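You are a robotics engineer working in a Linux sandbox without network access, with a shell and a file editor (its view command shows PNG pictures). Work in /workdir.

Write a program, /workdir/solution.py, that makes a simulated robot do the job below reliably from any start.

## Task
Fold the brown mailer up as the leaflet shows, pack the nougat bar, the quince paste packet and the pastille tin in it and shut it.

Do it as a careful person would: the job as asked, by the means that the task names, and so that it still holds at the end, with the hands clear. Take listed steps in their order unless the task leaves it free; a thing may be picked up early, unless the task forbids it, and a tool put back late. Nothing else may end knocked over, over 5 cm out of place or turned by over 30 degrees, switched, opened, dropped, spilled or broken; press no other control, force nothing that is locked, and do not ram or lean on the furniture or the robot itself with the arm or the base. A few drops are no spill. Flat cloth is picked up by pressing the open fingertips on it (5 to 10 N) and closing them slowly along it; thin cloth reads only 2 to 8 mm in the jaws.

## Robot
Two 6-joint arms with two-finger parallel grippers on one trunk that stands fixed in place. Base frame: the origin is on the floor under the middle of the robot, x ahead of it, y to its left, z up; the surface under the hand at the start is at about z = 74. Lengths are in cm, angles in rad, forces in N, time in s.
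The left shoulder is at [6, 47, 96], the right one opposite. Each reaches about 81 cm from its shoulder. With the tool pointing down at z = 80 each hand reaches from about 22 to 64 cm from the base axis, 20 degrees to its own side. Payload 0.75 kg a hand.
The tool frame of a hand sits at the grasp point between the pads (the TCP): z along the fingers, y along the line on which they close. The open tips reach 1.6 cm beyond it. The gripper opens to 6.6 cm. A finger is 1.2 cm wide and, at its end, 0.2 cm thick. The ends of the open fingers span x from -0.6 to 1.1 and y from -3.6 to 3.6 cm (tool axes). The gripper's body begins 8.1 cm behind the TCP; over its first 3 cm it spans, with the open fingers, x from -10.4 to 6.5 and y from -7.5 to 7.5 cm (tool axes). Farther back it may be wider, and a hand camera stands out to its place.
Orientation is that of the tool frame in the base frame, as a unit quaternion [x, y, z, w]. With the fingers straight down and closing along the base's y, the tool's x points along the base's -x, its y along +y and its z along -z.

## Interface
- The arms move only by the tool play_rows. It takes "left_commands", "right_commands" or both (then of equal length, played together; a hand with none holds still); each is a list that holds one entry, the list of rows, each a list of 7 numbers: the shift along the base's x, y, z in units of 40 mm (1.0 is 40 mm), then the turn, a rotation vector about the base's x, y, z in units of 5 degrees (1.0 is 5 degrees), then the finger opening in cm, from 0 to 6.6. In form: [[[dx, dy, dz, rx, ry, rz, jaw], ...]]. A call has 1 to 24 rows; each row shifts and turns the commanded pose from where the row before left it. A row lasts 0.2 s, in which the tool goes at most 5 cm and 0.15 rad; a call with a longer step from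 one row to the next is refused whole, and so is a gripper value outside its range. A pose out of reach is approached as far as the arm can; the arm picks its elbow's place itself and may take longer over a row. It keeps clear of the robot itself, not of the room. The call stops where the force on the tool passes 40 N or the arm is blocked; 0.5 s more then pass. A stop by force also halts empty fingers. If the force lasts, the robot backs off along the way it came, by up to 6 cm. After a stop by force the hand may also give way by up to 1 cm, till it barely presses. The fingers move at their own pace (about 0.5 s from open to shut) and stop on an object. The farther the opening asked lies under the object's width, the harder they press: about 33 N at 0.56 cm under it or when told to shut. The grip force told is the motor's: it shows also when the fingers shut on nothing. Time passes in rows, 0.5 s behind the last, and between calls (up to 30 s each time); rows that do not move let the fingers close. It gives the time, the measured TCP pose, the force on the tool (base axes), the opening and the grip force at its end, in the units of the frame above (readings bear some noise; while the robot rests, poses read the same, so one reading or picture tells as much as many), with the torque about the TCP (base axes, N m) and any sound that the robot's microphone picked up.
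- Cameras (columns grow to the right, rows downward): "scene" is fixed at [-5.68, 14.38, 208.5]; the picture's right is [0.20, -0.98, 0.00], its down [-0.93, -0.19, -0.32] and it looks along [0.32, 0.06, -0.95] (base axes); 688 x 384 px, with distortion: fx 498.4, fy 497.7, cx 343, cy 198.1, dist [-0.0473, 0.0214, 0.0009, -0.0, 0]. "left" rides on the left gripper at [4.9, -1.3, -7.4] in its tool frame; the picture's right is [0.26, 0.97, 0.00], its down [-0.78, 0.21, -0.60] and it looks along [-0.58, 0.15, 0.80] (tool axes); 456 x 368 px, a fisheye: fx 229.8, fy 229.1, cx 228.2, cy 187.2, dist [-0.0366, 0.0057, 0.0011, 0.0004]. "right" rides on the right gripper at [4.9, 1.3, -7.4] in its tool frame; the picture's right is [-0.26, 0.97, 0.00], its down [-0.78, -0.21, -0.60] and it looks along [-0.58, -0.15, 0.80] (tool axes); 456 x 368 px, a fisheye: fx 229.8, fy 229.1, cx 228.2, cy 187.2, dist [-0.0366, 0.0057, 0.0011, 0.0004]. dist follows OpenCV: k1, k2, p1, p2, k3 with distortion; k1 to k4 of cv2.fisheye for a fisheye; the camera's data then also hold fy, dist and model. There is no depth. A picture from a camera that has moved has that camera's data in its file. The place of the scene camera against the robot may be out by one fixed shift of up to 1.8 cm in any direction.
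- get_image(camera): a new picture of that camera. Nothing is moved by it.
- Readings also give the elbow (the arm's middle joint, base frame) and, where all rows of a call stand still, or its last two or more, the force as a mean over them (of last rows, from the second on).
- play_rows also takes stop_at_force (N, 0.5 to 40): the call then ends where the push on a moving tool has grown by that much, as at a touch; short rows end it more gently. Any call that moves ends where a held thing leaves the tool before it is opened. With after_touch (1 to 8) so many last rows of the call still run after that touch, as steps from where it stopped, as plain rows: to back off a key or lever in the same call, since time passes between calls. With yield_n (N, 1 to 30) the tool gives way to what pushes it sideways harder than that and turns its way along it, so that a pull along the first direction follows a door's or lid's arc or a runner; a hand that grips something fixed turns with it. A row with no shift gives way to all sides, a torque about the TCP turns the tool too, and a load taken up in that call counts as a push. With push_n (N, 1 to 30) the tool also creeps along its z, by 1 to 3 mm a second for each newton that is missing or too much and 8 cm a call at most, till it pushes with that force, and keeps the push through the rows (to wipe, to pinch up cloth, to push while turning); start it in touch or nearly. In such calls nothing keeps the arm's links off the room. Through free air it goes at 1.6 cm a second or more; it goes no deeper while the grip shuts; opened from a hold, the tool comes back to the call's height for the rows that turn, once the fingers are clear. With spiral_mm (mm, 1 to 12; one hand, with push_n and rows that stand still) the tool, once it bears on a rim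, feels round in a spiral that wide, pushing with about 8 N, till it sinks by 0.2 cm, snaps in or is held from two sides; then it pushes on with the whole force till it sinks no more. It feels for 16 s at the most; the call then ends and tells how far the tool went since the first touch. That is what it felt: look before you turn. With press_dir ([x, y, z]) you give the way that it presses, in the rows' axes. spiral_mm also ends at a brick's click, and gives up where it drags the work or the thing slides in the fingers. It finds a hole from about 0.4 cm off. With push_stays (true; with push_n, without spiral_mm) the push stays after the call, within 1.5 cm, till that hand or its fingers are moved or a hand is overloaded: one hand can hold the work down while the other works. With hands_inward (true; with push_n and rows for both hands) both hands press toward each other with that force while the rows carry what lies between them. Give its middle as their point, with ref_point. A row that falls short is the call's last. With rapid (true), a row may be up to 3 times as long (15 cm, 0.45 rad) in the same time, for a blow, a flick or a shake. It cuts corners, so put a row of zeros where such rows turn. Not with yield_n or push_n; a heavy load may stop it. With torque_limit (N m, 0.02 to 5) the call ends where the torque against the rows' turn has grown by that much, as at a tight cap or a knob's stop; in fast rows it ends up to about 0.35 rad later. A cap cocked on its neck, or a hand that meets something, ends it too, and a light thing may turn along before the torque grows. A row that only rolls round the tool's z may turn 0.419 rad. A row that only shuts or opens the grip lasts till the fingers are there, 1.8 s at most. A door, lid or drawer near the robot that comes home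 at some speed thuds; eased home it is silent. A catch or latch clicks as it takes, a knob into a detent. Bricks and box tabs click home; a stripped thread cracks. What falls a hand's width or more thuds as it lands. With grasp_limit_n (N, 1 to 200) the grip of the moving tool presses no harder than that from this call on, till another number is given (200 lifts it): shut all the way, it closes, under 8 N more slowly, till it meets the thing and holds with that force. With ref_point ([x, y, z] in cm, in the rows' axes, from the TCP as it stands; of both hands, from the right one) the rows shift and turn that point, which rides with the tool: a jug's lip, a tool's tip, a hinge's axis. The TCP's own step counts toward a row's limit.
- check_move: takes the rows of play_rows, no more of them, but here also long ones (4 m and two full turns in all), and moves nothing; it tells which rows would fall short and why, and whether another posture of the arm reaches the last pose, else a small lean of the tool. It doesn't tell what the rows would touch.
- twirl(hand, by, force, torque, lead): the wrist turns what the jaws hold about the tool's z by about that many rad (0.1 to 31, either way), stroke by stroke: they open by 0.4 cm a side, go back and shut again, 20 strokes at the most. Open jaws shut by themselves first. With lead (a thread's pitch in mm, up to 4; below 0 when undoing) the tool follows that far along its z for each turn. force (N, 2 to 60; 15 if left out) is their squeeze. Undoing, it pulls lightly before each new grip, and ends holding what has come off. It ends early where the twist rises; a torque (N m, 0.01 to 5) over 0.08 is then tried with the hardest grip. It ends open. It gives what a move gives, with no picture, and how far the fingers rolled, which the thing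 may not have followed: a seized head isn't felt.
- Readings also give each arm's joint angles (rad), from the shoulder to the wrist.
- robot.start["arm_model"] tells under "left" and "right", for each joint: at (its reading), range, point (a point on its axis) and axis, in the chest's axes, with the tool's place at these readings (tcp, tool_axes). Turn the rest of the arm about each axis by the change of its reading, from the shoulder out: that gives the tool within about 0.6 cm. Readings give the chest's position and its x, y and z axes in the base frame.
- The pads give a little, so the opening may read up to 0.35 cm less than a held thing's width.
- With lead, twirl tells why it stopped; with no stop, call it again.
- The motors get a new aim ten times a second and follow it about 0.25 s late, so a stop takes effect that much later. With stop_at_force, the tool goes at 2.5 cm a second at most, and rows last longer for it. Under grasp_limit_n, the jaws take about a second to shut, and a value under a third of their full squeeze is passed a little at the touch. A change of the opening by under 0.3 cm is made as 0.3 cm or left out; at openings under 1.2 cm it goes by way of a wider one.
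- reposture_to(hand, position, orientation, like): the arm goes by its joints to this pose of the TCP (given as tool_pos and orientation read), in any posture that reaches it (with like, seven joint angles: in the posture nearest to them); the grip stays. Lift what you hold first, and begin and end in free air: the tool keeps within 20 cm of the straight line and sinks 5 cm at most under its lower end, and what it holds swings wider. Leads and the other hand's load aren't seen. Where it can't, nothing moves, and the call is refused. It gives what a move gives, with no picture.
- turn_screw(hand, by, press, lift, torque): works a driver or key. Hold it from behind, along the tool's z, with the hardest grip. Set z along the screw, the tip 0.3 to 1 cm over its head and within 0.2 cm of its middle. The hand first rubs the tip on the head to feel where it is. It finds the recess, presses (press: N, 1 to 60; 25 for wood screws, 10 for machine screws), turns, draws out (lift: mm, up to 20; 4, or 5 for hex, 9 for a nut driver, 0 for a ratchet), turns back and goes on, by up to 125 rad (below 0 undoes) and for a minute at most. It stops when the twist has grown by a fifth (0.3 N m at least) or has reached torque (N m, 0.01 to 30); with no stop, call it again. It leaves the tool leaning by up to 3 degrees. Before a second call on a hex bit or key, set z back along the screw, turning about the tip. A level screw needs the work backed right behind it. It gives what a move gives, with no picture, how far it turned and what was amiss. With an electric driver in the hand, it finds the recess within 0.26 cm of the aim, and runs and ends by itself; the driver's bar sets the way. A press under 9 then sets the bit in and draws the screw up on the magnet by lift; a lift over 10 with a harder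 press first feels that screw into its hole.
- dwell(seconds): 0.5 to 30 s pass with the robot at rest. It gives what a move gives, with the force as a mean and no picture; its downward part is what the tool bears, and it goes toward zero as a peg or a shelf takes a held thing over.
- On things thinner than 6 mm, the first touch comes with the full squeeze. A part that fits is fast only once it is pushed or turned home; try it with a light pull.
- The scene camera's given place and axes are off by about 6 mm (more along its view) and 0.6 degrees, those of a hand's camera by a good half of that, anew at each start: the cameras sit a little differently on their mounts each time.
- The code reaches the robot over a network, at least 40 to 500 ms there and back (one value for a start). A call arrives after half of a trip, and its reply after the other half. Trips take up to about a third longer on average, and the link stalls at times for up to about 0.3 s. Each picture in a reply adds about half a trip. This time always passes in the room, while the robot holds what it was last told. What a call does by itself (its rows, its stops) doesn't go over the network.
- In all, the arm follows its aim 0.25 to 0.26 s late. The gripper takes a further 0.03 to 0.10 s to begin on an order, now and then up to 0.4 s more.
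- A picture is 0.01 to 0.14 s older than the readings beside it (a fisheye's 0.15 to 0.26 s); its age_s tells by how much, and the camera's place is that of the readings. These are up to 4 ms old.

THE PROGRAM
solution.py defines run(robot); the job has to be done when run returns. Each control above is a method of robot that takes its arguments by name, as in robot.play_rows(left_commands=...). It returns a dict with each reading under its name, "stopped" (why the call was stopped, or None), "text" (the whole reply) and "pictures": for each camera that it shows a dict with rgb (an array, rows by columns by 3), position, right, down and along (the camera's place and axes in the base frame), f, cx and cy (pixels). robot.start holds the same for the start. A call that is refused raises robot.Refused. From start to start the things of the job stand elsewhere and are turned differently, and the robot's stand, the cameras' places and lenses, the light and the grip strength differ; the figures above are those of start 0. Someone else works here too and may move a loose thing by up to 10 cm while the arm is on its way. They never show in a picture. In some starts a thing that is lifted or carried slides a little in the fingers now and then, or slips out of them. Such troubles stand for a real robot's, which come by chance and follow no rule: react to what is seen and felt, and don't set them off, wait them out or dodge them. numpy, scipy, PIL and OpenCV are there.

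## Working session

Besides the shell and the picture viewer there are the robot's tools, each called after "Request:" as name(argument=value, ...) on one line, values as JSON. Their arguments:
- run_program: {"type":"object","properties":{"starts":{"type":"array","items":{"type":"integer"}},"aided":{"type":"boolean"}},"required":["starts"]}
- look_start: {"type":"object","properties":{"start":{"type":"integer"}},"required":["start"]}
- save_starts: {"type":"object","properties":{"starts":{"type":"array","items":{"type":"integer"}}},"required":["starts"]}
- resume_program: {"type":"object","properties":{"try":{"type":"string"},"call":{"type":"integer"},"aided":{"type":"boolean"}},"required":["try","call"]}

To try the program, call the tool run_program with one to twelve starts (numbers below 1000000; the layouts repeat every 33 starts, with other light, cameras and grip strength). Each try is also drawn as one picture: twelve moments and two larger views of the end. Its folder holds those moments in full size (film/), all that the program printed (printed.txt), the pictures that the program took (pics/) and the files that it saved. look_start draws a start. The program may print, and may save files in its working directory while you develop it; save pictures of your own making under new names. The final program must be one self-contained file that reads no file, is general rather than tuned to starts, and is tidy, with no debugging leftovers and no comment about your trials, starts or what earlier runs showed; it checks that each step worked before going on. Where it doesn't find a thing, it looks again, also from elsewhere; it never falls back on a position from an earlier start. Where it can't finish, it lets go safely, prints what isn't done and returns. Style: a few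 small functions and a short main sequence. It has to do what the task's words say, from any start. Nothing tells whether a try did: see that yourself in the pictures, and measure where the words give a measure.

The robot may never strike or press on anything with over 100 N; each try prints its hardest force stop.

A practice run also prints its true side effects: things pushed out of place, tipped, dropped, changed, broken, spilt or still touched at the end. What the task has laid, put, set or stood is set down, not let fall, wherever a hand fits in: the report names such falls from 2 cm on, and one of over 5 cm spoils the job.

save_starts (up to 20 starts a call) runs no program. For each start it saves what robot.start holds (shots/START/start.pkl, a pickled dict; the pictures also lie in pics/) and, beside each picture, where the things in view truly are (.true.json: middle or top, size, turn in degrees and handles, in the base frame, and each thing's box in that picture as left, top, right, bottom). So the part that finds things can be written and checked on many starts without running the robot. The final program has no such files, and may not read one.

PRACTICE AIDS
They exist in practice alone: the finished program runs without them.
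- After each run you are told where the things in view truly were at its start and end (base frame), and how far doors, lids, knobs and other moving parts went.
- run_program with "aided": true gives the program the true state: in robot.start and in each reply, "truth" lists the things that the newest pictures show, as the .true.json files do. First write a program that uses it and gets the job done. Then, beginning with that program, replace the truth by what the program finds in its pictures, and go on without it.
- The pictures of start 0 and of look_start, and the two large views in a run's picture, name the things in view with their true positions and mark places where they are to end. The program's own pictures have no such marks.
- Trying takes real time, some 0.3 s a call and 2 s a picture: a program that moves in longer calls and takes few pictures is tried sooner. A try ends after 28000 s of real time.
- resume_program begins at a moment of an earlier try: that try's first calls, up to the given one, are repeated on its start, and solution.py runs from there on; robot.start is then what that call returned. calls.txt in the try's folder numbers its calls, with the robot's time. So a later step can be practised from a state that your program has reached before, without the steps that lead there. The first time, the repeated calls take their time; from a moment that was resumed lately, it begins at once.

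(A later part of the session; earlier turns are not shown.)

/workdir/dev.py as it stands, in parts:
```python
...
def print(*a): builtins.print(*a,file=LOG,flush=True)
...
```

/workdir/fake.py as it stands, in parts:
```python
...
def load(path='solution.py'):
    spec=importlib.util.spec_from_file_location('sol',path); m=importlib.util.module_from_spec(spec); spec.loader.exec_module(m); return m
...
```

View /workdir/start0/pics/000_scene.png

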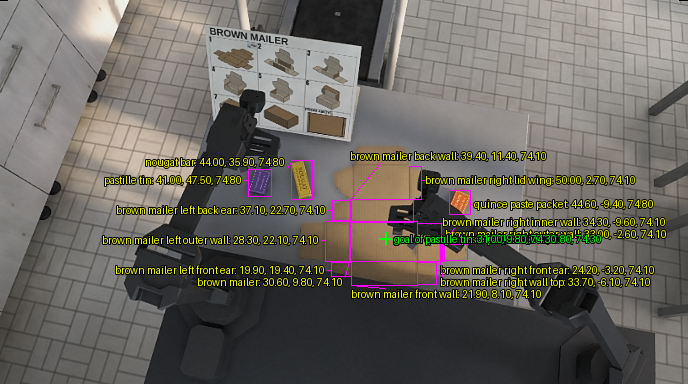

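```bash
cd /workdir && cat runs/013_start6/log.txt | cut -c1-200 | head -70; echo ------; cat runs/012_start6/log.txt | cut -c1-200 | head -60; echo -----; cat runs/012_start0/log.txt | cut -c1-200 | head -60; ls tmp; ls runs/012_start0 runs/012_start0/*
```

```text
hold l p [-0.   1.9  0.4] e [-0.   0.  -0.4] F [-4. -5. 10.] box [34.1, 12.4, 74.1] -94 t0 
drag box [39.3, 8.3, 74.2] -90 t0 
hold l p [1.3 4.6 0.9] e [0.8 0.9 0.1] F [-11. -11.  22.] box [40.1, 7.3, 74.1] -90 t0 
down r p [  2.5 -10.7   0.5] e [ 0.1 -0.  -0.5] F [22. -9.  7.] box [40.2, 7.2, 74.1] -90 t0 
scoop 0 r p [ 2.  -9.7  0.5] e [-0.3 -0.4 -0.6] F [ 23. -14.   8.] box [40.2, 7.1, 74.1] -90 t0 
scoop 25 r p [ 2.1 -6.5  4.5] e [-0.1  2.6 -1. ] F [ 23. -11.   1.] box [40.5, 7.0, 74.1] -90 t0 
scoop 50 r p [ 1.8 -3.4  4.9] e [-0.4  4.2 -2.7] F [ 30. -20.   2.] box [40.6, 7.0, 74.1] -90 t0 
STOP ['row 7 (row 7: joint 2 at its end (1 is at the shoulder); short by 0.1 cm and 0.0 rad)']
scoop 68 r p [ 1.2 -3.2  6. ] e [0. 0. 0.] F [ 24. -22.   2.] box [41.2, 7.2, 74.1] -89 t0 
STOP ['row 1 (row 1: the arm would meet the other arm; short by 0.6 cm and 0.035 rad)']
STOP ['row 1 (row 1: the arm would meet the other arm; short by 3.0 cm and 0.052 rad)']
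off r p [ 1.2 -3.2  6.1] e [0. 0. 0.] F [ 0. -9.  7.] box [41.2, 7.2, 74.1] -89 t0 
STOP ['row 1 (row 1: the arm would meet the other arm; short by 1.4 cm and 0.122 rad)']
to 100 r p [ 7.3 -6.5  3.5] e [ 0.2 -1.2 -1.2] F [ 16. -10.   2.] box [41.3, 7.3, 74.1] -89 t0 
rest r p [ 7.6 -9.8  1.8] e [ 0.5 -1.2 -1.8] F [-17.   8.  -6.] box [41.3, 7.3, 74.1] -89 t0 
to 140 r p [ 7.2 -3.8  2. ] e [ 0.2 -1.3 -1.3] F [ 17. -12.   2.] box [41.3, 7.2, 74.1] -89 t0 
rest r p [ 7.4 -9.8  1.8] e [ 0.4 -1.1 -1.8] F [-17.   9.  -4.] box [41.3, 7.2, 74.1] -89 t0 
to 160 r p [ 7.1 -2.8  0.8] e [ 0.1 -1.2 -1.3] F [ 15. -11.   5.] box [41.3, 7.2, 74.1] -89 t0 
rest r p [ 7.5 -9.7  1.8] e [ 0.5 -1.1 -1.8] F [-15.   8.  -5.] box [41.3, 7.2, 74.1] -89 t0 
STOP stopped in row 17 (right hand): the force on the tool passed its limit at 40 N (the readings are from after the stop); the commanded pose is now the measured one
to 178 r p [ 6.8 -2.8  0.8] e [0. 0. 0.] F [ 1. -1.  0.] box [41.3, 7.2, 74.1] -89 t0 
pressed r p [ 6.8 -2.9  0.8] e [-0.1  0.   0.8] F [ 8. -1. 10.] box [41.4, 7.2, 74.1] -89 t0 
rest r p [ 7.  -9.7  3.3] e [-0.1 -0.9 -0.3] F [-17.  10.  -4.] box [41.4, 7.3, 74.1] -89 t0 
hold l p [-7.8  0.4  0.9] e [0.4 0.6 0.1] F [ -9. -13.  24.] box [42.4, 6.6, 74.1] -90 t0 
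STOP ["row 13 (row 13: the arm can't take that pose from this posture; short by 0.5 cm and 0.07 rad)"]
FAILED the right hand cannot reach [33. -2. 73.] 0.0 [ 1.44  1.26  1.38  1.46 -1.51 -0.51]
time 97.9
------
hold l p [-4.9  0.   0.6] e [ 0.5  0.4 -0.2] F [ -9. -10.  28.] box [34.4, 12.0, 74.1] -94 t0 
scoop pos 1.5 20 3
down r p [22.5 -0.   0.7] e [ 0.1 -0.  -0.4] F [ 5. -6.  6.] box [34.4, 12.0, 74.1] -94 t0 
in r p [21.1  0.1  0.6] e [ 1.1  0.6 -0.5] F [ 27. -14.  18.] box [34.5, 12.1, 74.1] -93 t0 
up 1.6 r p [21.1  0.1  0.7] e [ 1.1  0.5 -1.4] F [17. -7.  2.] box [34.5, 12.1, 74.1] -93 t0 
up 2.6 r p [21.2 -0.2  0.8] e [ 1.2  0.2 -2.4] F [ 6. -1. -6.] box [34.5, 12.1, 74.1] -93 t0 
up 3.6 r p [21.2 -0.2  1.4] e [ 1.3  0.2 -2.8] F [ 6.  1. -8.] box [34.5, 12.1, 74.1] -93 t0 Ro=2 Rt=1
up 4.6 r p [21.  -0.3  2.3] e [ 1.4  0.2 -2.8] F [ 9. -1. -8.] box [34.5, 12.1, 74.1] -93 t0 Ro=2 Rt=5 Ri=5
up 5.6 r p [20.6 -0.3  3.1] e [ 1.6  0.2 -3. ] F [12. -3. -7.] box [34.5, 12.1, 74.1] -93 t0 Rt=11 Ri=11
up 6.4 r p [20.1 -0.1  4.1] e [ 1.6  0.3 -2.9] F [16. -6. -2.] box [34.5, 12.1, 74.1] -93 t0 Rt=14 Ri=19
off r p [22.4 -0.4  6.6] e [-0.   0.1 -1.8] F [-10.   7.  -5.] box [34.5, 12.1, 74.1] -93 t0 Ri=5
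scoop pos 2.2 20 3
down r p [22.3  0.   0.7] e [-0.1  0.  -0.5] F [ 5. -4.  6.] box [34.5, 12.1, 74.1] -93 t0 Ri=5
STOP stopped in row 8 (right hand): the force on the tool passed its limit at 40 N (the readings are from after the stop); the commanded pose is now the measured one
in r p [21.1  0.2  0.7] e [0. 0. 0.] F [-0.  3.  4.] box [34.6, 12.2, 74.1] -93 t0 Ri=5
up 1.6 r p [21.   0.2  1.5] e [-0.3  0.6 -0.6] F [10. -6.  2.] box [35.0, 14.2, 74.2] -93 t0 Ro=2 Ri=7
up 2.6 r p [21.4  0.1  1.4] e [ 0.1  0.5 -1.7] F [ 5. -2. -4.] box [35.0, 14.2, 74.2] -93 t0 Ri=7
up 3.6 r p [21.3 -0.   1.9] e [ 0.1  0.4 -2.3] F [ 3. -2. -8.] box [35.0, 14.2, 74.2] -93 t0 Ri=7
up 4.6 r p [21.   0.1  2.8] e [ 0.2  0.5 -2.3] F [ 3. -2. -7.] box [35.0, 14.2, 74.2] -93 t0 Ri=7
up 5.6 r p [20.5  0.1  3.8] e [ 0.1  0.5 -2.4] F [ 3. -1. -7.] box [35.0, 14.2, 74.2] -93 t0 Ri=7
up 6.4 r p [19.8  0.1  4.6] e [ 0.   0.5 -2.4] F [ 4. -1. -7.] box [35.0, 14.2, 74.2] -93 t0 Ri=7
off r p [23.   0.3  7. ] e [-0.8  0.7 -1.5] F [-10.   7.  -4.] box [35.0, 14.2, 74.2] -93 t0 Ri=7
scoop force 8 45 0
down r p [23.8  0.3  0.7] e [-0.1  0.3 -0. ] F [ 3. -4. -1.] box [35.0, 14.2, 74.2] -93 t0 Ri=7
in r p [22.6  0.5  1.5] e [-1.1  0.9  0.9] F [10. -7.  5.] box [35.1, 15.4, 74.1] -92 t0 Rt=2 Ri=9
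up 1.6 r p [22.7  0.7  1.7] e [-1.9  0.6  0. ] F [ 8. -4.  1.] box [35.4, 16.2, 74.1] -94 t0 Ro=1 Rt=2 Ri=9
up 2.6 r p [22.7  0.7  2.1] e [-3.1  0.3 -0.5] F [ 7. -2. -2.] box [36.1, 17.4, 74.1] -96 t0 Ro=3 Rt=3 Ri=9
up 3.6 r p [22.6  0.5  2.8] e [-4.3  0.1 -0.9] F [ 6. -2. -3.] box [36.7, 18.6, 74.1] -97 t0 Ro=4 Rt=4 Ri=11
up 4.6 r p [22.5  0.5  3.7] e [-5.6 -0.  -1. ] F [ 7. -2. -3.] box [37.2, 20.0, 74.1] -98 t0 Ro=6 Rt=6 Ri=13
up 5.6 r p [22.   0.8  4.9] e [-7.  -0.4 -0.7] F [ 8. -2. -2.] box [37.8, 21.4, 74.1] -100 t0 Ro=10 Rt=9 Ri=16
off r p [25.4  1.3  6.4] e [-7.6 -0.3 -0.8] F [-11.   5.  -7.] box [37.8, 21.4, 74.2] -100 t0 Ri=6
scoop pos 1.5 45 0
down r p [23.8  0.   0.4] e [-0.1  0.  -0.3] F [13. -7. 10.] box [37.8, 21.4, 74.2] -100 t0 Ri=6
in r p [22.7  0.6  0.4] e [ 0.4  0.7 -0.3] F [21. -6. 18.] box [38.5, 22.3, 74.2] -101 t0 Ri=6
up 1.6 r p [22.8  0.5  0.3] e [ 0.3  0.7 -1.3] F [7. 0. 2.] box [38.6, 22.4, 74.1] -101 t0 Ri=6
up 2.6 r p [23.   0.2  0.3] e [ 0.5  0.5 -2.4] F [-3.  4. -8.] box [38.6, 22.4, 74.1] -101 t0 Ri=6
up 3.6 r p [22.9 -0.   1.1] e [ 0.5  0.2 -2.6] F [-4.  3. -8.] box [38.6, 22.4, 74.1] -101 t0 Ro=1 Ri=6
up 4.6 r p [22.8 -0.1  1.7] e [ 0.8  0.1 -2.9] F [ 3.  0. -6.] box [38.6, 22.4, 74.1] -101 t0 Ro=3 Rt=1 Ri=7
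up 5.6 r p [22.5 -0.1  2.4] e [ 1.   0.2 -3.2] F [ 5. -1. -5.] box [38.6, 22.4, 74.2] -101 t0 Ro=3 Rt=5 Ri=11
up 6.4 r p [22.2 -0.1  3.3] e [ 0.9  0.3 -3.2] F [ 5. -0. -6.] box [38.8, 22.7, 74.1] -101 t0 Ro=3 Rt=9 Ri=16
off r p [25.2  0.1  5.8] e [-0.1  0.4 -2.2] F [-12.   4.  -8.] box [38.8, 22.8, 74.2] -101 t0 Ri=6
time 91.8
-----
hold l p [-5.3  0.1  0.3] e [ 0.5  0.3 -0.5] F [-13.  -7.  24.] box [31.0, 9.1, 74.1] -79 t0 
scoop force 6 20 3
down r p [22.3  0.1  0.8] e [-0.1  0.  -0.4] F [ 3. -4.  5.] box [31.0, 9.0, 74.1] -79 t0 
in r p [21.4 -0.1  0.7] e [ 0.4  0.  -0.5] F [ 12. -12.   8.] box [31.1, 9.0, 74.1] -79 t0 
up 1.6 r p [21.4 -0.1  0.8] e [ 0.4  0.  -1.4] F [ 7. -4. -2.] box [31.1, 9.0, 74.1] -79 t0 
up 2.6 r p [21.3 -0.1  1. ] e [ 0.3  0.  -2.1] F [12. -3. -4.] box [31.1, 9.0, 74.1] -79 t0 Ro=2
up 3.6 r p [21.2 -0.1  1.4] e [ 0.4  0.  -2.8] F [14. -0. -6.] box [31.1, 9.0, 74.1] -79 t0 Ro=2 Rt=1 Ri=1
up 4.6 r p [21.  -0.   2.2] e [ 0.5  0.1 -2.9] F [18. -4. -5.] box [31.1, 9.0, 74.1] -79 t0 Rt=6 Ri=8
up 5.6 r p [20.5  0.   3.6] e [ 0.5  0.1 -2.6] F [17. -5. -1.] box [31.1, 9.0, 74.1] -79 t0 Rt=12 Ri=15
up 6.4 r p [19.7  0.1  5.1] e [ 0.2  0.2 -1.9] F [11. -1.  1.] box [31.1, 9.0, 74.1] -79 t0 Rt=12 Ri=30
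off r p [22.1  0.1  6.7] e [-1.3  0.2 -1.8] F [-6.  9. -5.] box [31.1, 9.0, 74.1] -79 t0 Ro=3 Ri=13
under r p [22.5 -0.3  0.6] e [-0.1 -0.3 -0. ] F [ 3. -7.  6.] box [31.1, 9.0, 74.1] -79 t0 Ro=3 Ri=13
lift r p [21.4  0.3  2.1] e [ 0.4  0.4 -0.1] F [ 8. -4. -3.] box [31.2, 9.0, 74.1] -79 t0 Rt=8 Ri=26
5,45 r p [19.   0.5  4.2] e [-0.2  0.6  0.3] F [ 3. -1. -5.] box [31.2, 9.0, 74.1] -79 t0 Rt=13 Ri=55
  rest r p [21.4  0.3  3.9] e [-0.3  0.4  0.1] F [-6.  9. -6.] box [31.2, 9.0, 74.1] -79 t0 Ro=5 Rt=4 Ri=32
25,40 r p [17.5  0.5  6.9] e [-0.2  0.6  0. ] F [ 3.  0. -7.] box [31.2, 9.0, 74.1] -79 t0 Ro=13 Rt=11 Ri=56
50,35 r p [14.1  0.4  9.7] e [-0.3  0.5  0.1] F [ 2. -1. -7.] box [31.2, 9.0, 74.1] -79 t0 Ro=36 Rt=11 Ri=57
  rest r p [21.4  0.4  4. ] e [-0.3  0.5  0.1] F [-5. 10. -6.] box [31.2, 9.0, 74.1] -79 t0 Ro=14 Rt=1 Ri=30
75,35 r p [ 9.4  0.4 11.1] e [-0.5  0.5  0.2] F [  9. -10.   1.] box [31.2, 9.0, 74.1] -79 t0 Ro=70 Rt=7 Ri=46
  rest r p [21.3  0.3  3.9] e [-0.4  0.4  0.1] F [-5.  9. -5.] box [31.2, 9.0, 74.1] -79 t0 Ro=23 Rt=1 Ri=30
95,35 r p [ 5.7  0.3 10.5] e [-0.5  0.4  0.1] F [ 10. -10.   0.] box [31.2, 9.0, 74.1] -79 t0 Ro=94 Rt=5 Ri=40
  rest r p [21.5  0.5  3.9] e [-0.2  0.6  0. ] F [-4. 10. -6.] box [31.2, 9.0, 74.1] -79 t0 Ro=44 Rt=1 Ri=30
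115,35 r p [2.2 0.3 8.7] e [-0.6  0.4 -0. ] F [ 11. -10.   1.] box [31.2, 8.9, 74.1] -79 t0 Ro=114 Rt=5 Ri=40
130,35 r p [0.1 0.3 6.6] e [-0.6  0.4 -0.1] F [ 11. -10.   3.] box [31.2, 8.9, 74.1] -79 t0 Ro=130 Rt=4 Ri=37
  rest r p [16.3  0.5  9.7] e [-0.5  0.7  0. ] F [-7. 11. -4.] box [31.3, 8.9, 74.1] -79 t0 Ro=66 Rt=2 Ri=30
open r p [6.9 0.3 6.3] e [-0.7  0.4  0.2] F [ 9. -9.  2.] box [31.3, 8.9, 74.1] -79 t0 Ro=118 Rt=4 Ri=37
f105 jaw 5.8 5.81 r p [6.9 0.2 5.4] e [-0.7  0.4  0.2] F [-2.  2.  4.] box [31.3, 8.9, 74.1] -79 t0 Ro=125 Rt=4 Ri=38
f120 jaw 4.9 5.0 r p [6.8 0.3 4.8] e [-0.7  0.5  0.3] F [ 10. -10.   3.] box [31.3, 8.9, 74.1] -79 t0 Ro=134 Rt=3 Ri=31
f135 jaw 3.9 3.92 r p [7.1 0.3 4.1] e [-0.6  0.5  0.2] F [10. -9.  3.] box [31.3, 8.9, 74.1] -79 t0 Ro=138 Rt=2 Ri=30
f150 jaw 3.1 3.11 r p [7.3 0.2 3.6] e [-0.7  0.4  0.3] F [ 12. -10.   4.] box [31.3, 8.9, 74.1] -79 t0 Ro=138 Rt=2 Ri=30
f165 jaw 2.2 2.24 r p [7.8 0.3 3.1] e [-0.6  0.4  0.2] F [ 13. -10.   3.] box [31.3, 8.9, 74.1] -79 t0 Ro=136 Rt=1 Ri=30
f180 jaw 1.2 1.15 r p [8.6 0.3 2.3] e [-0.3  0.4 -0.3] F [-13.  12.  -3.] box [31.3, 8.9, 74.1] -79 t0 Ro=128 Rt=1 Ri=30
squeeze 0.28 r p [8.7 0.2 2.3] e [-0.3  0.4 -0.3] F [ 3. -2. -5.] box [31.3, 8.9, 74.1] -79 t0 Ro=118 Rt=1 Ri=30
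opened r p [9.  0.5 2.4] e [ 0.   0.6 -0.2] F [ 4. -1. -1.] box [31.3, 8.9, 74.1] -79 t0 Ro=140 Ri=29
up r p [ 8.3  0.1 11.1] e [-0.6  0.3 -0.6] F [ 1. -1. -6.] box [31.3, 8.9, 74.1] -79 t0 Ro=96 Ri=29
time 106.5
a.png
b.png
m0.png
m1.png
m2.png
m3.png
runs/012_start0/calls.txt
runs/012_start0/film.png
runs/012_start0/log.txt
runs/012_start0/printed.txt
runs/012_start0/solution.py

runs/012_start0:
calls.txt
film
film.png
log.txt
pics
printed.txt
solution.py

runs/012_start0/film:
00_0s.png
01_10s.png
02_16s.png
03_30s.png
04_37s.png
05_49s.png
06_58s.png
07_73s.png
08_80s.png
09_92s.png
10_98s.png
11_107s.png

runs/012_start0/pics:
000_left.json
000_left.png
000_right.json
000_right.png
000_scene.json
000_scene.png
006_left.json
006_left.png
007_scene.json
007_scene.png
035_left.json
035_left.png
036_right.json
036_right.png
051_left.json
051_left.png
052_right.json
052_right.png
057_left.json
057_left.png
058_right.json
058_right.png
064_left.json
064_left.png
065_right.json
065_right.png
071_left.json
071_left.png
072_right.json
072_right.png
```

```bash
cd /workdir && cat cam.py pnp.py mont.py fake.py; python -c "
import pickle
s=pickle.load(open('shots/0/start.pkl','rb'))
print(s.keys()); print(s['arm_model']['right'])
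"; cat shots/0/pics/*scene.true.json | head -c 3500
```

```text
import numpy as np, cv2, json, pickle
def project(c,P):
    d=np.asarray(P,float)-np.asarray(c['position'])
    x,y,z=d@np.asarray(c['right']),d@np.asarray(c['down']),d@np.asarray(c['along'])
    k=c['dist']
    if c['model']=='fisheye':
        r=np.hypot(x,y)+1e-9; t=np.arctan2(r,z); s=t*(1+k[0]*t**2+k[1]*t**4+k[2]*t**6+k[3]*t**8)/r
        a,b=x*s,y*s
    else:
        z=np.maximum(z,1e-3); x,y=x/z,y/z; r2=x*x+y*y; s=1+k[0]*r2+k[1]*r2**2+k[4]*r2**3
        a=x*s+2*k[2]*x*y+k[3]*(r2+2*x*x); b=y*s+k[2]*(r2+2*y*y)+2*k[3]*x*y
    return np.stack([a*c['f']+c['cx'],b*c['fy']+c['cy']],-1)
def load(f):
    c=json.load(open(f[:-4]+'.json')); c['rgb']=cv2.imread(f)[:,:,::-1]; return c
def truth(i):
    T={}
    for c in ['scene','left','right']:
        for t in json.load(open(f'shots/{i}/pics/000_{c}.true.json'))['things']: T[t['name']]=t
    return T
def warp(c,P):
    uv=project(c,P).astype(np.float32)
    return cv2.remap(np.ascontiguousarray(c['rgb']),uv[...,0],uv[...,1],cv2.INTER_CUBIC)
import sys,pickle,numpy as np,cv2
from cam import *
from scipy.spatial.transform import Rotation as Rot
from scipy.optimize import least_squares
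from scipy.ndimage import map_coordinates
np.set_printoptions(suppress=True,precision=2,linewidth=200)
HALF=[(1,-12.1),(9,-12.1),(11.5,-11.7),(14.4,-10.2),(14.4,-5.9),(15.84,-5.7),(16.5,-5.4),(22.92,-5.2),(22.92,5.2),(16.5,5.4),(15.84,5.7),(14.4,5.9),(14.4,10.2),(11.5,11.7),(8.6,12.2),(11,13.5),(13,15.6),(14,17.3),(14,20.6),(8.25,22.6),(7.9,23.1),(7.7,28),(6.5,29.1),(0,29.1)]
OUT=np.array(HALF+[(-u,v) for u,v in HALF[-2::-1]],float)
def samples(step=0.5):
    P=[];N=[]
    for a,b in zip(OUT,OUT[1:]):
        L=np.linalg.norm(b-a); t=(b-a)/L
        for s in np.arange(0.3,L-0.2,step): P.append(a+t*s); N.append((t[1],-t[0]))
    return np.array(P),np.array(N)
def moved(c,x):
    R=Rot.from_rotvec(x[3:]).as_matrix(); d=dict(c); d['position']=np.array(c['position'])+x[:3]
    for k in('right','down','along'): d[k]=R@np.array(c[k])
    return d
def chroma(rgb):
    f=cv2.GaussianBlur(rgb.astype(np.float32),(0,0),0.7); return (f[...,0]-f[...,2])/(f.sum(-1)+15),f.mean(-1)
def fit(c,ctr,yaw,draw=None):
    P,N=samples(); B=Rot.from_euler('z',yaw,degrees=True).as_matrix()
    P3=np.c_[P,0*P[:,0]+.27]@B.T+[ctr[0],ctr[1],74]; N3=np.c_[N,0*N[:,0]]@B.T
    ch,lum=chroma(c['rgb']); x=np.zeros(6); H,W=ch.shape
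    for rad in [30,24,16,10,6,4,3]:
        cc=moved(c,x); Pz=P3.copy(); Pz[((cc['position']-P3)*N3).sum(1)>0,2]=74.0
        uv=project(cc,Pz); T3=np.cross([0,0,1],N3); t=project(cc,Pz+T3*.05)-uv; n=np.c_[t[:,1],-t[:,0]]; n/=np.linalg.norm(n,axis=1)[:,None]
        n*=np.sign(((project(cc,Pz+N3*.05)-uv)*n).sum(1))[:,None]
        s=np.arange(-rad-3,rad+3.1,.5); G=uv[:,None]+n[:,None]*s[None,:,None]
        pr=map_coordinates(ch,[G[...,1],G[...,0]],order=1,cval=np.nan); lu=map_coordinates(lum,[G[...,1],G[...,0]],order=1,cval=0)
        g=np.nan_to_num(pr[:,3:-9]-pr[:,9:-3]); g[(lu[:,12:]<0.62*lu[:,:-12])|(lu[:,:-12]<30)|~(pr[:,:-12]<0.33)|~(pr[:,:-12]>0.1)|~(pr[:,12:]<0.1)]=0
        k=g.argmax(1); ok=g.max(1)>0.05; tg=uv+n*s[6:-6][k][:,None]
        if ok.sum()<20: return None
        r=least_squares(lambda x:np.r_[((project(moved(c,x),Pz[ok])-tg[ok])*n[ok]).sum(1),x[:3]*.3,x[3:]*3],x,loss='cauchy',f_scale=max(.7,rad/5)); x=r.x
    if draw is not None:
        im=cv2.resize(c['rgb'][:,:,::-1],None,fx=2,fy=2)
        for p,o in zip(project(moved(c,x),Pz),ok): cv2.circle(im,tuple((p*2+.5).round().astype(int).clip(-9999,9999).tolist()),1,(0,255,0) if o else (0,0,255),-1)
        draw.append(im)
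    return x,ok.sum(),np.median(np.abs(r.fun))
if __name__=='__main__':
    D=pickle.load(open(sys.argv[1]+'/data.pkl','rb')); dr=[]; acc=[]
    U,V=np.meshgrid(np.arange(-25,25,.04),np.arange(31,-14,-.04))
    for hh in ('left','right'):
      for d in D:
        if d['tag']!='pic' or d['pic'][0]!=hh: continue
        h,c=d['pic']; f=fit(c,d['box']['centre'],-79.3,dr)
        if f is None: print('none'); continue
        x,n,res=f; R=Rot.from_quat(d['rep'][h+'_orientation']).as_matrix(); tip=np.array(d['rep'][h+'_tool_pos'])+R@[.25,0,1.6]
        e=x[:3]+c['position']+Rot.from_rotvec(x[3:]).apply(tip-c['position'])-tip
        print(h,n,round(res,2),'tip',tip.round(),'dtip',e,'drot',np.degrees(x[3:]).round(1),'tool',(R.T@np.degrees(x[3:])).round(1),R.T@e)
    cv2.imwrite('tmp/a.png',np.vstack([np.hstack(dr[1:3]),np.hstack(dr[15:17])]))
import sys,cv2,numpy as np,glob
# usage: mont.py out cols scale files...
out,cols,sc=sys.argv[1],int(sys.argv[2]),float(sys.argv[3])
ims=[]
for f in sys.argv[4:]:
    im=cv2.imread(f)
    if ('left' in f.split('/')[-1] or 'right' in f.split('/')[-1]) : im=np.ascontiguousarray(im[::-1,::-1])
    im=cv2.resize(im,None,fx=sc,fy=sc,interpolation=cv2.INTER_CUBIC if sc>1 else cv2.INTER_AREA)
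    cv2.putText(im,f.split('/')[-1][:-4],(4,14),0,0.5,(0,255,0),1); ims.append(im)
H=max(i.shape[0] for i in ims)
rows=[]
for r in range(0,len(ims),cols):
    rows.append(np.hstack([cv2.copyMakeBorder(i,0,H-i.shape[0],0,0,0) for i in ims[r:r+cols]]))
W=max(r.shape[1] for r in rows)
cv2.imwrite(out,np.vstack([cv2.copyMakeBorder(r,0,0,0,W-r.shape[1],0) for r in rows]))
"""Kinematic stand-in for the robot: catches slips of code and reach before a real try."""
import pickle,sys,numpy as np,os,importlib.util
from scipy.spatial.transform import Rotation as Rot
def load(path='solution.py'):
    spec=importlib.util.spec_from_file_location('sol',path); m=importlib.util.module_from_spec(spec); spec.loader.exec_module(m); return m
class Robot:
    class Refused(Exception): pass
    def __init__(s,S,i):
        from cam import truth
        s.S=S; s.start=pickle.load(open(f'shots/{i}/start.pkl','rb')); s.T=truth(i); s.start['truth']=list(s.T.values())
        s.arm={h:S.Arm(s.start,h) for h in S.HANDS}; s.cmd={h:a.fk(a.q)[:2] for h,a in s.arm.items()}; s.t=0; s.n=0; s.trace=[]
    def rep(s):
        r=dict(time_s=s.t,text='',stopped=None,truth=list(s.T.values()),pictures=s.start['pictures'])
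        for h,a in s.arm.items():
            p,R,_=a.fk(a.q); q=np.zeros(7); q[s.S.JOINTS]=a.q
            r.update({h+'_tool_pos':p-R@s.S.TIP,h+'_orientation':Rot.from_matrix(R).as_quat(),h+'_joint angles':q,h+'_opening':a.jaw,h+'_force':[0,0,0],h+'_grasp_force':0})
        return r
    def play_rows(s,**k):
        n=0
        for h,a in s.arm.items():
            for row in k.get(h+'_commands',[[]])[0]:
                p,R=s.cmd[h]; R1=Rot.from_rotvec(np.radians(row[3:6])*5).as_matrix()@R; p=p-R@s.S.TIP+np.array(row[:3])*4+R1@s.S.TIP; s.cmd[h]=p,R1; a.jaw=row[6]
                low=p[2]-abs(R1[2,1])*a.jaw/2; q=a.ik(p+[0,0,max(0,74-low)],R1,a.q)[0]
                if np.abs(q-a.q).max()>0.45: print('fast joints',h,p.round(),(q-a.q).round(2))
                a.q=q
            n=max(n,len(k.get(h+'_commands',[[]])[0]))
        s.t+=n*.2+.9; s.n+=1; s.trace.append({h:(*a.fk(a.q)[:2],a.jaw) for h,a in s.arm.items()}); return s.rep()
    def get_image(s,camera): return s.rep()
    def check_move(s,**k): return s.rep()
if __name__=='__main__':
    for i in sys.argv[1:]:
        S=load(); S.SLACK[:]=0; r=Robot(S,int(i)); drag=S.Job.drag
        def d(s,h,x,y,R):
            r.T['brown mailer'].update(centre=[x,y,74.1]); s.sync()
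        S.Job.drag=d
        S.Job.ang=lambda s:dict(Ro=20,Rt=20,Ri=20,F=85)
        S.run(r); print(i,r.n,'calls',open('log.txt').read()[-150:])
dict_keys(['stopped', 'text', 'time_s', 'left_tool_pos', 'left_orientation', 'left_force', 'left_torque', 'left_opening', 'left_grasp_force', 'left_joint angles', 'left_elbow', 'right_tool_pos', 'right_orientation', 'right_force', 'right_torque', 'right_opening', 'right_grasp_force', 'right_joint angles', 'right_elbow', 'chest position', 'chest axes', 'pictures', 'arm_model'])
{'at': [1.14267, 0.76899, 0.0, 0.77056, 0.00035, 1.6174, 1.14005], 'range': [[-3.05433, 3.05433], [-1.81514, 1.22173], [0.0, 0.0], [0.03491, 3.10669], [-3.05433, 3.05433], [-1.8326, 2.19911], [-3.05433, 3.05433]], 'point': [[6.0, -47.0, -4.81], [6.0, -47.0, 0.0], [6.0, -47.0, 0.0], [16.44, -24.13, 17.42], [24.73, -5.94, 18.04], [28.88, 3.15, 18.36], [28.81, 3.01, 7.88]], 'axis': [[0.0, 0.0, 1.0], [-0.9098, 0.4151, 0.0], [0.0, 0.0, 0.0], [-0.9098, 0.4151, 0.0], [0.4149, 0.9093, 0.0313], [-0.9098, 0.4151, 0.0003], [-0.0066, -0.0139, -0.9999]], 'slides': [False, False, False, False, False, False, False], 'tcp': [28.76, 2.88, -1.62], 'tool_axes': [[-1.0, -0.0018, 0.0059], [-0.0019, 0.9999, -0.0139], [-0.0059, -0.0139, -0.9999]]}
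{"time_s": 0.0, "things": [{"name": "brown mailer", "centre": [30.6, 9.8, 74.1], "size": [18.6, 11.3, 0.3], "yaw": -79.0, "tilt": 0, "foot_top_z": [74.0, 74.3], "box": [349, 221, 417, 261]}, {"name": "nougat bar", "centre": [44.0, 35.9, 74.8], "size": [11.0, 3.6, 1.6], "yaw": -155.0, "tilt": 0, "foot_top_z": [74.0, 75.6], "box": [291, 160, 312, 199]}, {"name": "brown mailer inside", "top": [31.0, 9.8, 74.3], "size": [14.2, 8.6], "yaw": -79.0}, {"name": "quince paste packet", "centre": [44.6, -9.4, 74.8], "size": [8.5, 4.5, 1.6], "yaw": -15.0, "tilt": 0, "foot_top_z": [74.0, 75.6], "box": [449, 190, 470, 214]}, {"name": "pastille tin", "centre": [41.0, 47.5, 74.8], "size": [7.2, 4.8, 1.6], "yaw": -3.0, "tilt": 0, "foot_top_z": [74.0, 75.6], "box": [248, 169, 271, 196]}, {"name": "brown mailer right outer wall", "centre": [33.0, -2.6, 74.1], "moves": "turns", "axis": [-0.98, -0.19, 0.0], "pivot": [32.4, 0.6, 74.1], "now": -0.0, "shut_open": [90.0, 0.0], "box": [417, 223, 441, 261]}, {"name": "brown mailer right front ear", "centre": [24.2, -3.2, 74.1], "handles": [[24.9, -5.0, 74.1]], "moves": "turns", "axis": [-0.98, -0.19, 0.0], "pivot": [23.5, -0.7, 74.1], "now": -0.0, "shut_open": [90.0, 0.0], "box": [417, 262, 436, 284]}, {"name": "brown mailer front wall", "centre": [21.9, 8.1, 74.1], "moves": "turns", "axis": [-0.19, 0.98, 0.0], "pivot": [25.1, 8.7, 74.1], "now": 0.0, "shut_open": [90.0, 0.0], "box": [351, 261, 417, 285]}, {"name": "brown mailer right wall top", "centre": [33.7, -6.1, 74.1], "moves": "turns", "axis": [-0.98, -0.19, 0.0], "pivot": [33.6, -5.8, 74.1], "now": 0.0, "shut_open": [90.0, 0.0], "box": [440, 243, 444, 261]}, {"name": "brown mailer right back ear", "centre": [41.4, 0.1, 74.1], "handles": [[41.4, -1.9, 74.1]], "moves": "turns", "axis": [-0.98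, -0.19, 0.0], "pivot": [41.1, 2.6, 74.1], "now": 0.0, "shut_open": [90.0, 0.0]}, {"name": "brown mailer right inner wall", "centre": [34.3, -9.6, 74.1], "handles": [[34.8, -12.0, 74.1]], "moves": "turns", "axis": [-0.98, -0.19, 0.0], "pivot": [33.7, -6.4, 74.1], "now": 0.0, "shut_open": [90.0, 0.0], "box": [442, 244, 467, 260]}, {"name": "brown mailer back wall", "centre": [39.4, 11.4, 74.1], "moves": "turns", "axis": [0.19, -0.98, 0.0], "pivot": [36.2, 10.8, 74.1], "now": -0.0, "shut_open": [90.0, 0.0], "box": [350, 199, 413, 222]}, {"name": "brown mailer left front ear", "centre": [19.9, 19.4, 74.1], "handles": [[19.9, 21.4, 74.1]], "moves": "turns", "axis": [0.98, 0.19, 0.0], "pivot": [20.2, 16.9, 74.1], "now": -0.0, "shut_open": [90.0, 0.0], "box": [331, 262, 351, 276]}, {"name": "brown mailer left outer wall", "centre": [28.3, 22.1, 74.1], "moves": "turns", "axis": [0.98, 0.19, 0.0], "pivot": [28.9, 18.9, 74.1], "now": -0.0, "shut_open": [90.0, 0.0], "box": [325, 221, 350, 261]}, {"name": "brown mailer right lid wing", "centre": [50.0, 2.7, 74.1], "handles": [[51.5, 0.5, 74.1]], "moves": "turns", "axis": [-0.98, -0.19, 0.0], "pivot": [49.4, 5.0, 74.1], "now": 0.0, "shut_open": [90.0, 0.0], "box": [409, 166, 421, 199]}, {"name": "brown mailer left back ear", "centre": [37.1, 22.7, 74.1], "handles": [[36.4, 24.5, 74.1]], "moves": "turns", "axis": [0.98, 0.19, 0.0], "pivot": [37.8, 20.3, 74.1], "now": 0.0, "shut_open": [90.0, 0.0], "box": [332, 200, 351, 220]}]}
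```

```bash
cd /workdir && for f in tmp/m0.png tmp/m1.png tmp/m2.png tmp/m3.png tmp/b.png; do python -c "
import cv2,sys
print('$f',cv2.imread('$f').shape)"; done; ls pics | head; python - <<'E'
import cv2
im=cv2.imread('/workdir/shots/0/pics/000_scene.png')
c=im[20:150,200:370]
cv2.imwrite('/workdir/tmp/a.png',cv2.resize(c,None,fx=6,fy=6,interpolation=cv2.INTER_CUBIC))
E
ls runs/00[3-8]*/pics | head -80
```

```text
tmp/m0.png (1152, 2064, 3)
tmp/m1.png (1152, 2064, 3)
tmp/m2.png (1152, 2064, 3)
tmp/m3.png (1152, 2064, 3)
tmp/b.png (1150, 1300, 3)
runs/003_start0/pics:
000_left.json
000_left.png
000_right.json
000_right.png
000_scene.json
000_scene.png
002_scene.json
002_scene.png
003_left.json
003_left.png
005_left.json
005_left.png
009_left.json
009_left.png
011_left.json
011_left.png
013_left.json
013_left.png
016_right.json
016_right.png

runs/004_start0/pics:
000_left.json
000_left.png
000_right.json
000_right.png
000_scene.json
000_scene.png
004_scene.json
004_scene.png
014_left.json
014_left.png
015_right.json
015_right.png
026_right.json
026_right.png
035_right.json
035_right.png
046_right.json
046_right.png
047_scene.json
047_scene.png

runs/005_start0/pics:
000_left.json
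000_left.png
000_right.json
000_right.png
000_scene.json
000_scene.png
004_scene.json
004_scene.png
013_right.json
013_right.png
023_right.json
023_right.png
032_right.json
032_right.png

runs/006_start0/pics:
000_left.json
000_left.png
000_right.json
000_right.png
000_scene.json
000_scene.png
006_left.json
006_left.png
007_right.json
007_right.png
014_left.json
014_left.png
015_right.json
015_right.png
022_left.json
022_left.png
023_right.json
023_right.png
030_left.json
```

View /workdir/tmp/a.png

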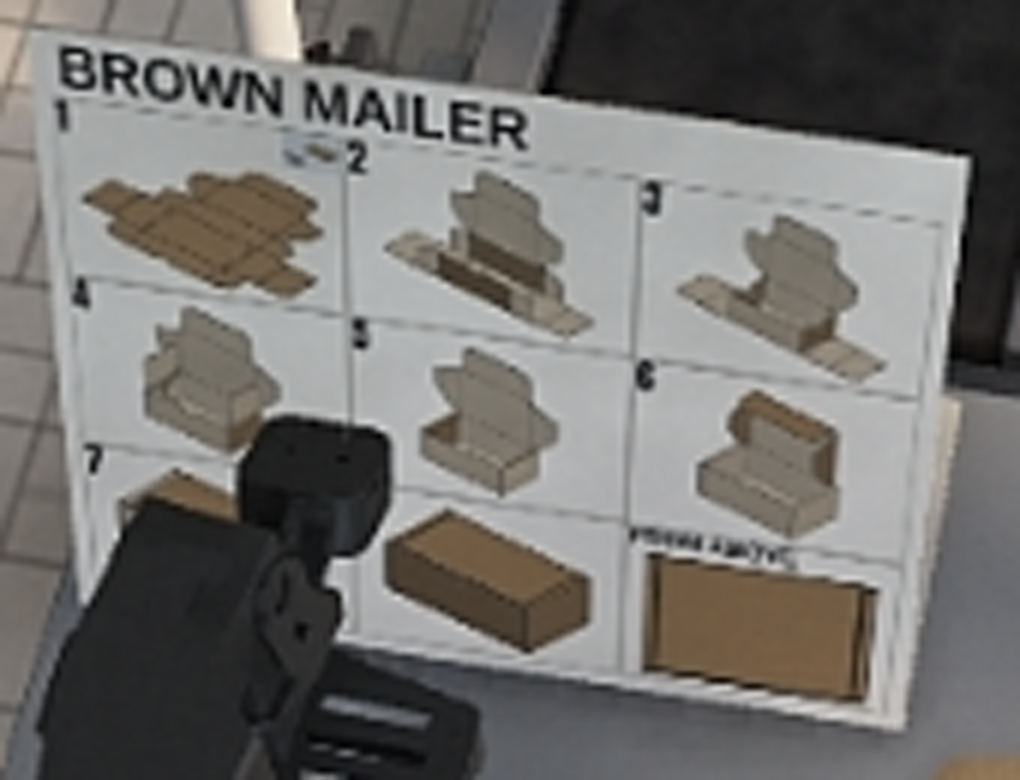

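View /workdir/runs/012_start0/film.png

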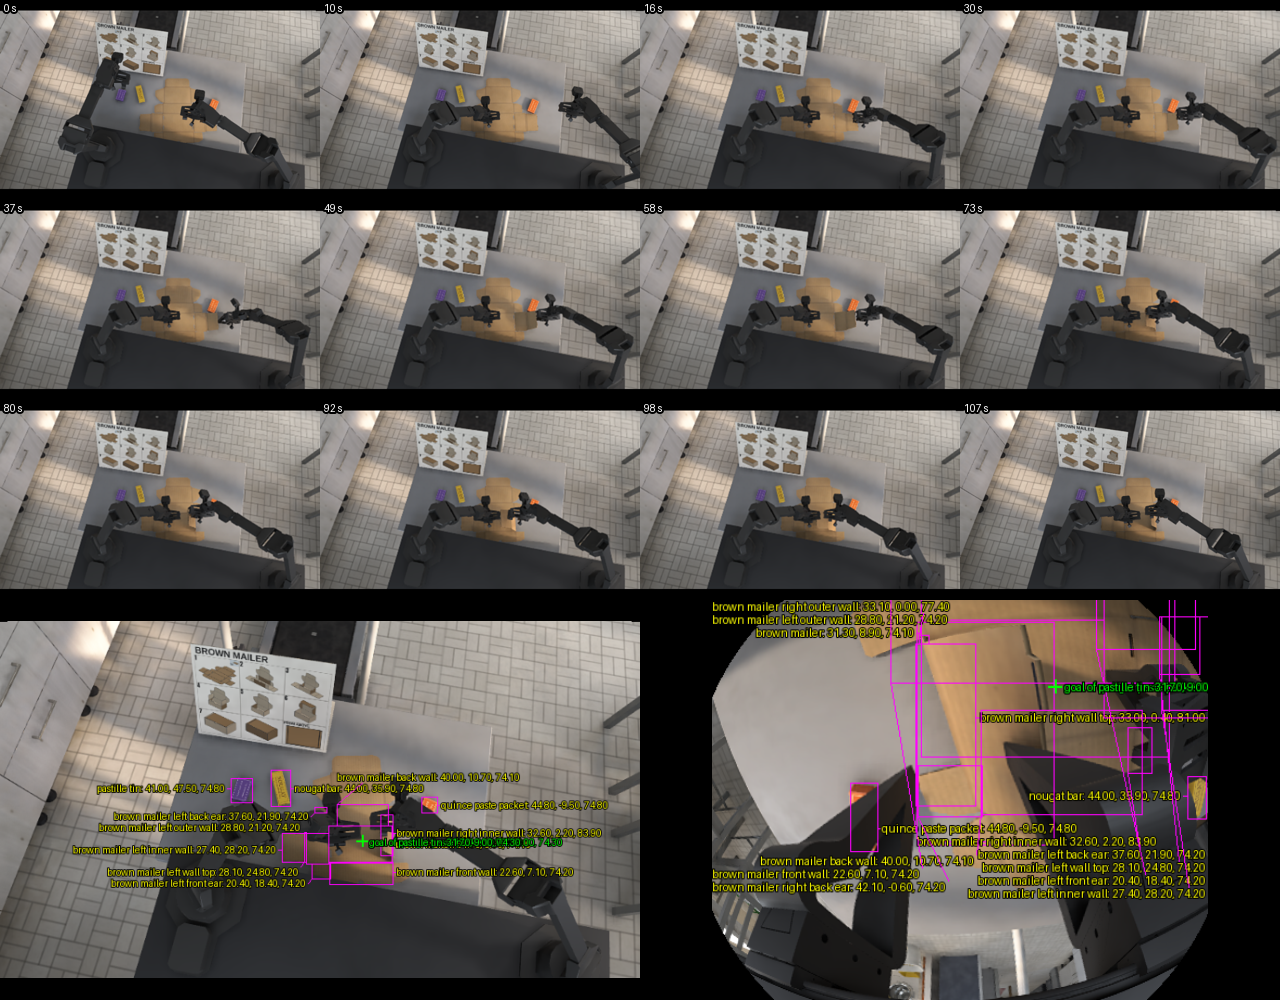

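```bash
cd /workdir && ls runs/*/data.pkl; for r in runs/*/data.pkl; do python - <<E
import pickle
D=pickle.load(open('$r','rb'))
try:
    print('$r',len(D),sum(d['tag']=='pic' for d in D),[k for k in D[0]])
except Exception as e: print('$r',e)
E
done; python pnp.py runs/006_start0; cat runs/012_start0/pics/036_right.json; head -20 runs/012_start0/calls.txt | cut -c1-200
```

```text
runs/006_start0/data.pkl
runs/006_start0/data.pkl 101 28 ['tag', 'rep', 'cmd', 'pic', 'box']
left 106 0.16 tip [38. 19. 82.] dtip [-0.06  0.46  0.18] drot [ 0.4  2.  -1.4] tool [-1.7  1.4  1.2] [-0.12  0.46 -0.14]
left 232 0.47 tip [36. 25. 92.] dtip [-0.16  0.46  0.04] drot [ 0.9  1.9 -1.3] tool [-0.6  2.2  0.8] [ 0.27  0.41 -0.07]
left 147 0.42 tip [35. 26. 88.] dtip [-0.34  0.32 -0.01] drot [ 0.4  1.6 -1.5] tool [-1.6  1.1  1.1] [0.1  0.45 0.03]
left 163 0.46 tip [28. 24. 88.] dtip [0.07 0.51 0.08] drot [ 1.1  1.9 -1.4] tool [-0.2  2.4  1. ] [ 0.25  0.45 -0.1 ]
left 196 0.47 tip [43. 17. 92.] dtip [-0.19  0.51  0.14] drot [ 1.   1.4 -1.6] tool [-0.2  2.2  0.9] [ 0.48  0.25 -0.15]
left 227 0.47 tip [32. 18. 89.] dtip [-0.14  0.38 -0.17] drot [ 0.9  1.7 -1.6] tool [-0.7  2.2  1.1] [0.18 0.4  0.05]
left 175 0.4 tip [35. 25. 91.] dtip [-0.17  0.24 -0.28] drot [ 0.4  1.9 -1.8] tool [0.8 2.3 1. ] [0.31 0.2  0.17]
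left 177 0.47 tip [40. 21. 87.] dtip [-0.3   0.1  -0.26] drot [ 0.3  1.7 -1.9] tool [-0.8  2.1  1.2] [0.25 0.26 0.19]
left 219 0.47 tip [29. 20. 82.] dtip [-0.18  0.33 -0.11] drot [ 0.6  1.9 -1.6] tool [-0.6  2.2  1.1] [0.19 0.33 0.07]
left 158 0.45 tip [33. 18. 90.] dtip [-0.06  0.58 -0.07] drot [ 0.7  1.6 -1.5] tool [-1.6  1.1  1.2] [-0.25  0.53 -0.01]
left 176 0.45 tip [35. 19. 83.] dtip [-0.04  0.46  0.03] drot [ 1.   1.7 -1.3] tool [-0.5  2.1  1.1] [ 0.21  0.41 -0.03]
left 173 0.04 tip [34. 20. 84.] dtip [-0.25  0.02 -0.32] drot [ 0.   1.8 -2.1] tool [1.4 2.  1.3] [ 0.29 -0.03  0.28]
left 142 0.11 tip [40. 22. 88.] dtip [-0.13  0.44 -0.12] drot [ 0.7  1.9 -1.3] tool [-1.2  1.8  1. ] [0.01 0.47 0.07]
left 180 0.47 tip [31. 17. 88.] dtip [ 0.01  0.57 -0.06] drot [ 1.2  1.3 -1. ] tool [-1.6  0.9  1. ] [-0.2   0.54  0.03]
right 206 0.47 tip [ 38. -15.  89.] dtip [-0.2  -0.18  0.45] drot [-0.3 -0.2 -0.1] tool [ 0.1 -0.3  0.1] [ 0.29 -0.19 -0.39]
right 189 0.05 tip [ 37. -11.  86.] dtip [-0.42 -0.22  0.43] drot [-0.1 -0.2 -0.1] tool [ 0.1 -0.2 -0. ] [ 0.45  0.01 -0.46]
right 204 0.47 tip [ 43. -13.  92.] dtip [-0.33 -0.28  0.62] drot [-0.3 -0.1 -0.3] tool [ 0.3 -0.1  0.4] [ 0.47  0.03 -0.59]
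right 115 0.44 tip [ 40. -13.  92.] dtip [-0.51  0.05  0.56] drot [-0.9 -1.3 -0.4] tool [-0.1 -1.5  0.7] [ 0.61 -0.29 -0.34]
right 240 0.46 tip [34. -9. 89.] dtip [-0.18 -0.27  0.43] drot [-0.1 -0.2 -0.2] tool [ 0.2 -0.2  0.2] [ 0.37 -0.03 -0.38]
right 108 0.28 tip [ 42. -14.  90.] dtip [-0.4  -0.14  0.55] drot [-0.3 -0.6 -0.3] tool [ 0.3 -0.6  0.3] [ 0.5  -0.07 -0.48]
right 236 0.08 tip [ 29. -17.  90.] dtip [-0.25 -0.22  0.17] drot [ 0.2 -0.2 -0. ] tool [-0.1 -0.3 -0. ] [ 0.28 -0.12 -0.21]
right 146 0.03 tip [ 40. -16.  87.] dtip [-0.37 -0.15  0.49] drot [-0.1 -0.1 -0. ] tool [ 0.1 -0.1  0. ] [ 0.39 -0.04 -0.5 ]
right 255 0.42 tip [ 38. -10.  94.] dtip [-0.27 -0.39  0.41] drot [-0.1 -0.2 -0.2] tool [ 0.2 -0.2  0.1] [ 0.49 -0.02 -0.38]
right 150 0.07 tip [ 31. -13.  82.] dtip [-0.2  -0.08  0.06] drot [ 0.4 -0.2 -0.2] tool [-0.3 -0.3  0. ] [0.23 0.   0.02]
right 149 0.46 tip [43. -9. 88.] dtip [-0.49 -0.29  0.51] drot [-0.1 -0.6 -0.4] tool [ 0.3 -0.6  0.3] [ 0.55 -0.03 -0.53]
right 131 0.11 tip [ 33. -18.  85.] dtip [-0.38 -0.18  0.5 ] drot [-0.  -0.1  0. ] tool [ 0.1 -0.1 -0.1] [ 0.39  0.05 -0.52]
right 200 0.45 tip [ 39. -10.  94.] dtip [-0.4  -0.36  0.4 ] drot [ 0.  -0.5 -0.2] tool [ 0.2 -0.5  0. ] [ 0.54 -0.01 -0.4 ]
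right 97 0.4 tip [ 41. -12.  87.] dtip [-0.32 -0.19  0.35] drot [ 0.  -0.6 -0.1] tool [ 0.  -0.6  0.1] [ 0.37 -0.11 -0.33]
{"position": [31.47, -15.5, 86.51], "right": [0.0827, 0.9038, 0.4199], "down": [0.8359, -0.2924, 0.4645], "along": [0.5426, 0.3126, -0.7797], "f": 229.8, "cx": 228.2, "cy": 187.2, "fy": 229.1, "dist": [-0.0366, 0.0057, 0.0011, 0.0004], "model": "fisheye", "age_s": 0.183}1 3.1 s play_rows
2 5.8 s play_rows
3 7.5 s play_rows
4 9.4 s play_rows
5 9.6 s get_image
6 9.8 s get_image
7 11.7 s play_rows
8 13.2 s play_rows
9 14.7 s play_rows
10 16.1 s play_rows
11 18.1 s play_rows
12 19.6 s play_rows
13 21.0 s play_rows
14 22.6 s play_rows
15 24.2 s play_rows
16 25.7 s play_rows
17 27.4 s play_rows
18 30.1 s play_rows
19 31.2 s play_rows
20 34.1 s play_rows
```

```bash
cd /workdir && python mont.py tmp/b.png 3 1.3 runs/012_start0/pics/036_right.png runs/012_start0/pics/035_left.png runs/012_start0/pics/052_right.png runs/012_start0/pics/051_left.png runs/012_start0/pics/072_right.png runs/012_start0/pics/000_right.png
```

```text
(no output)
```

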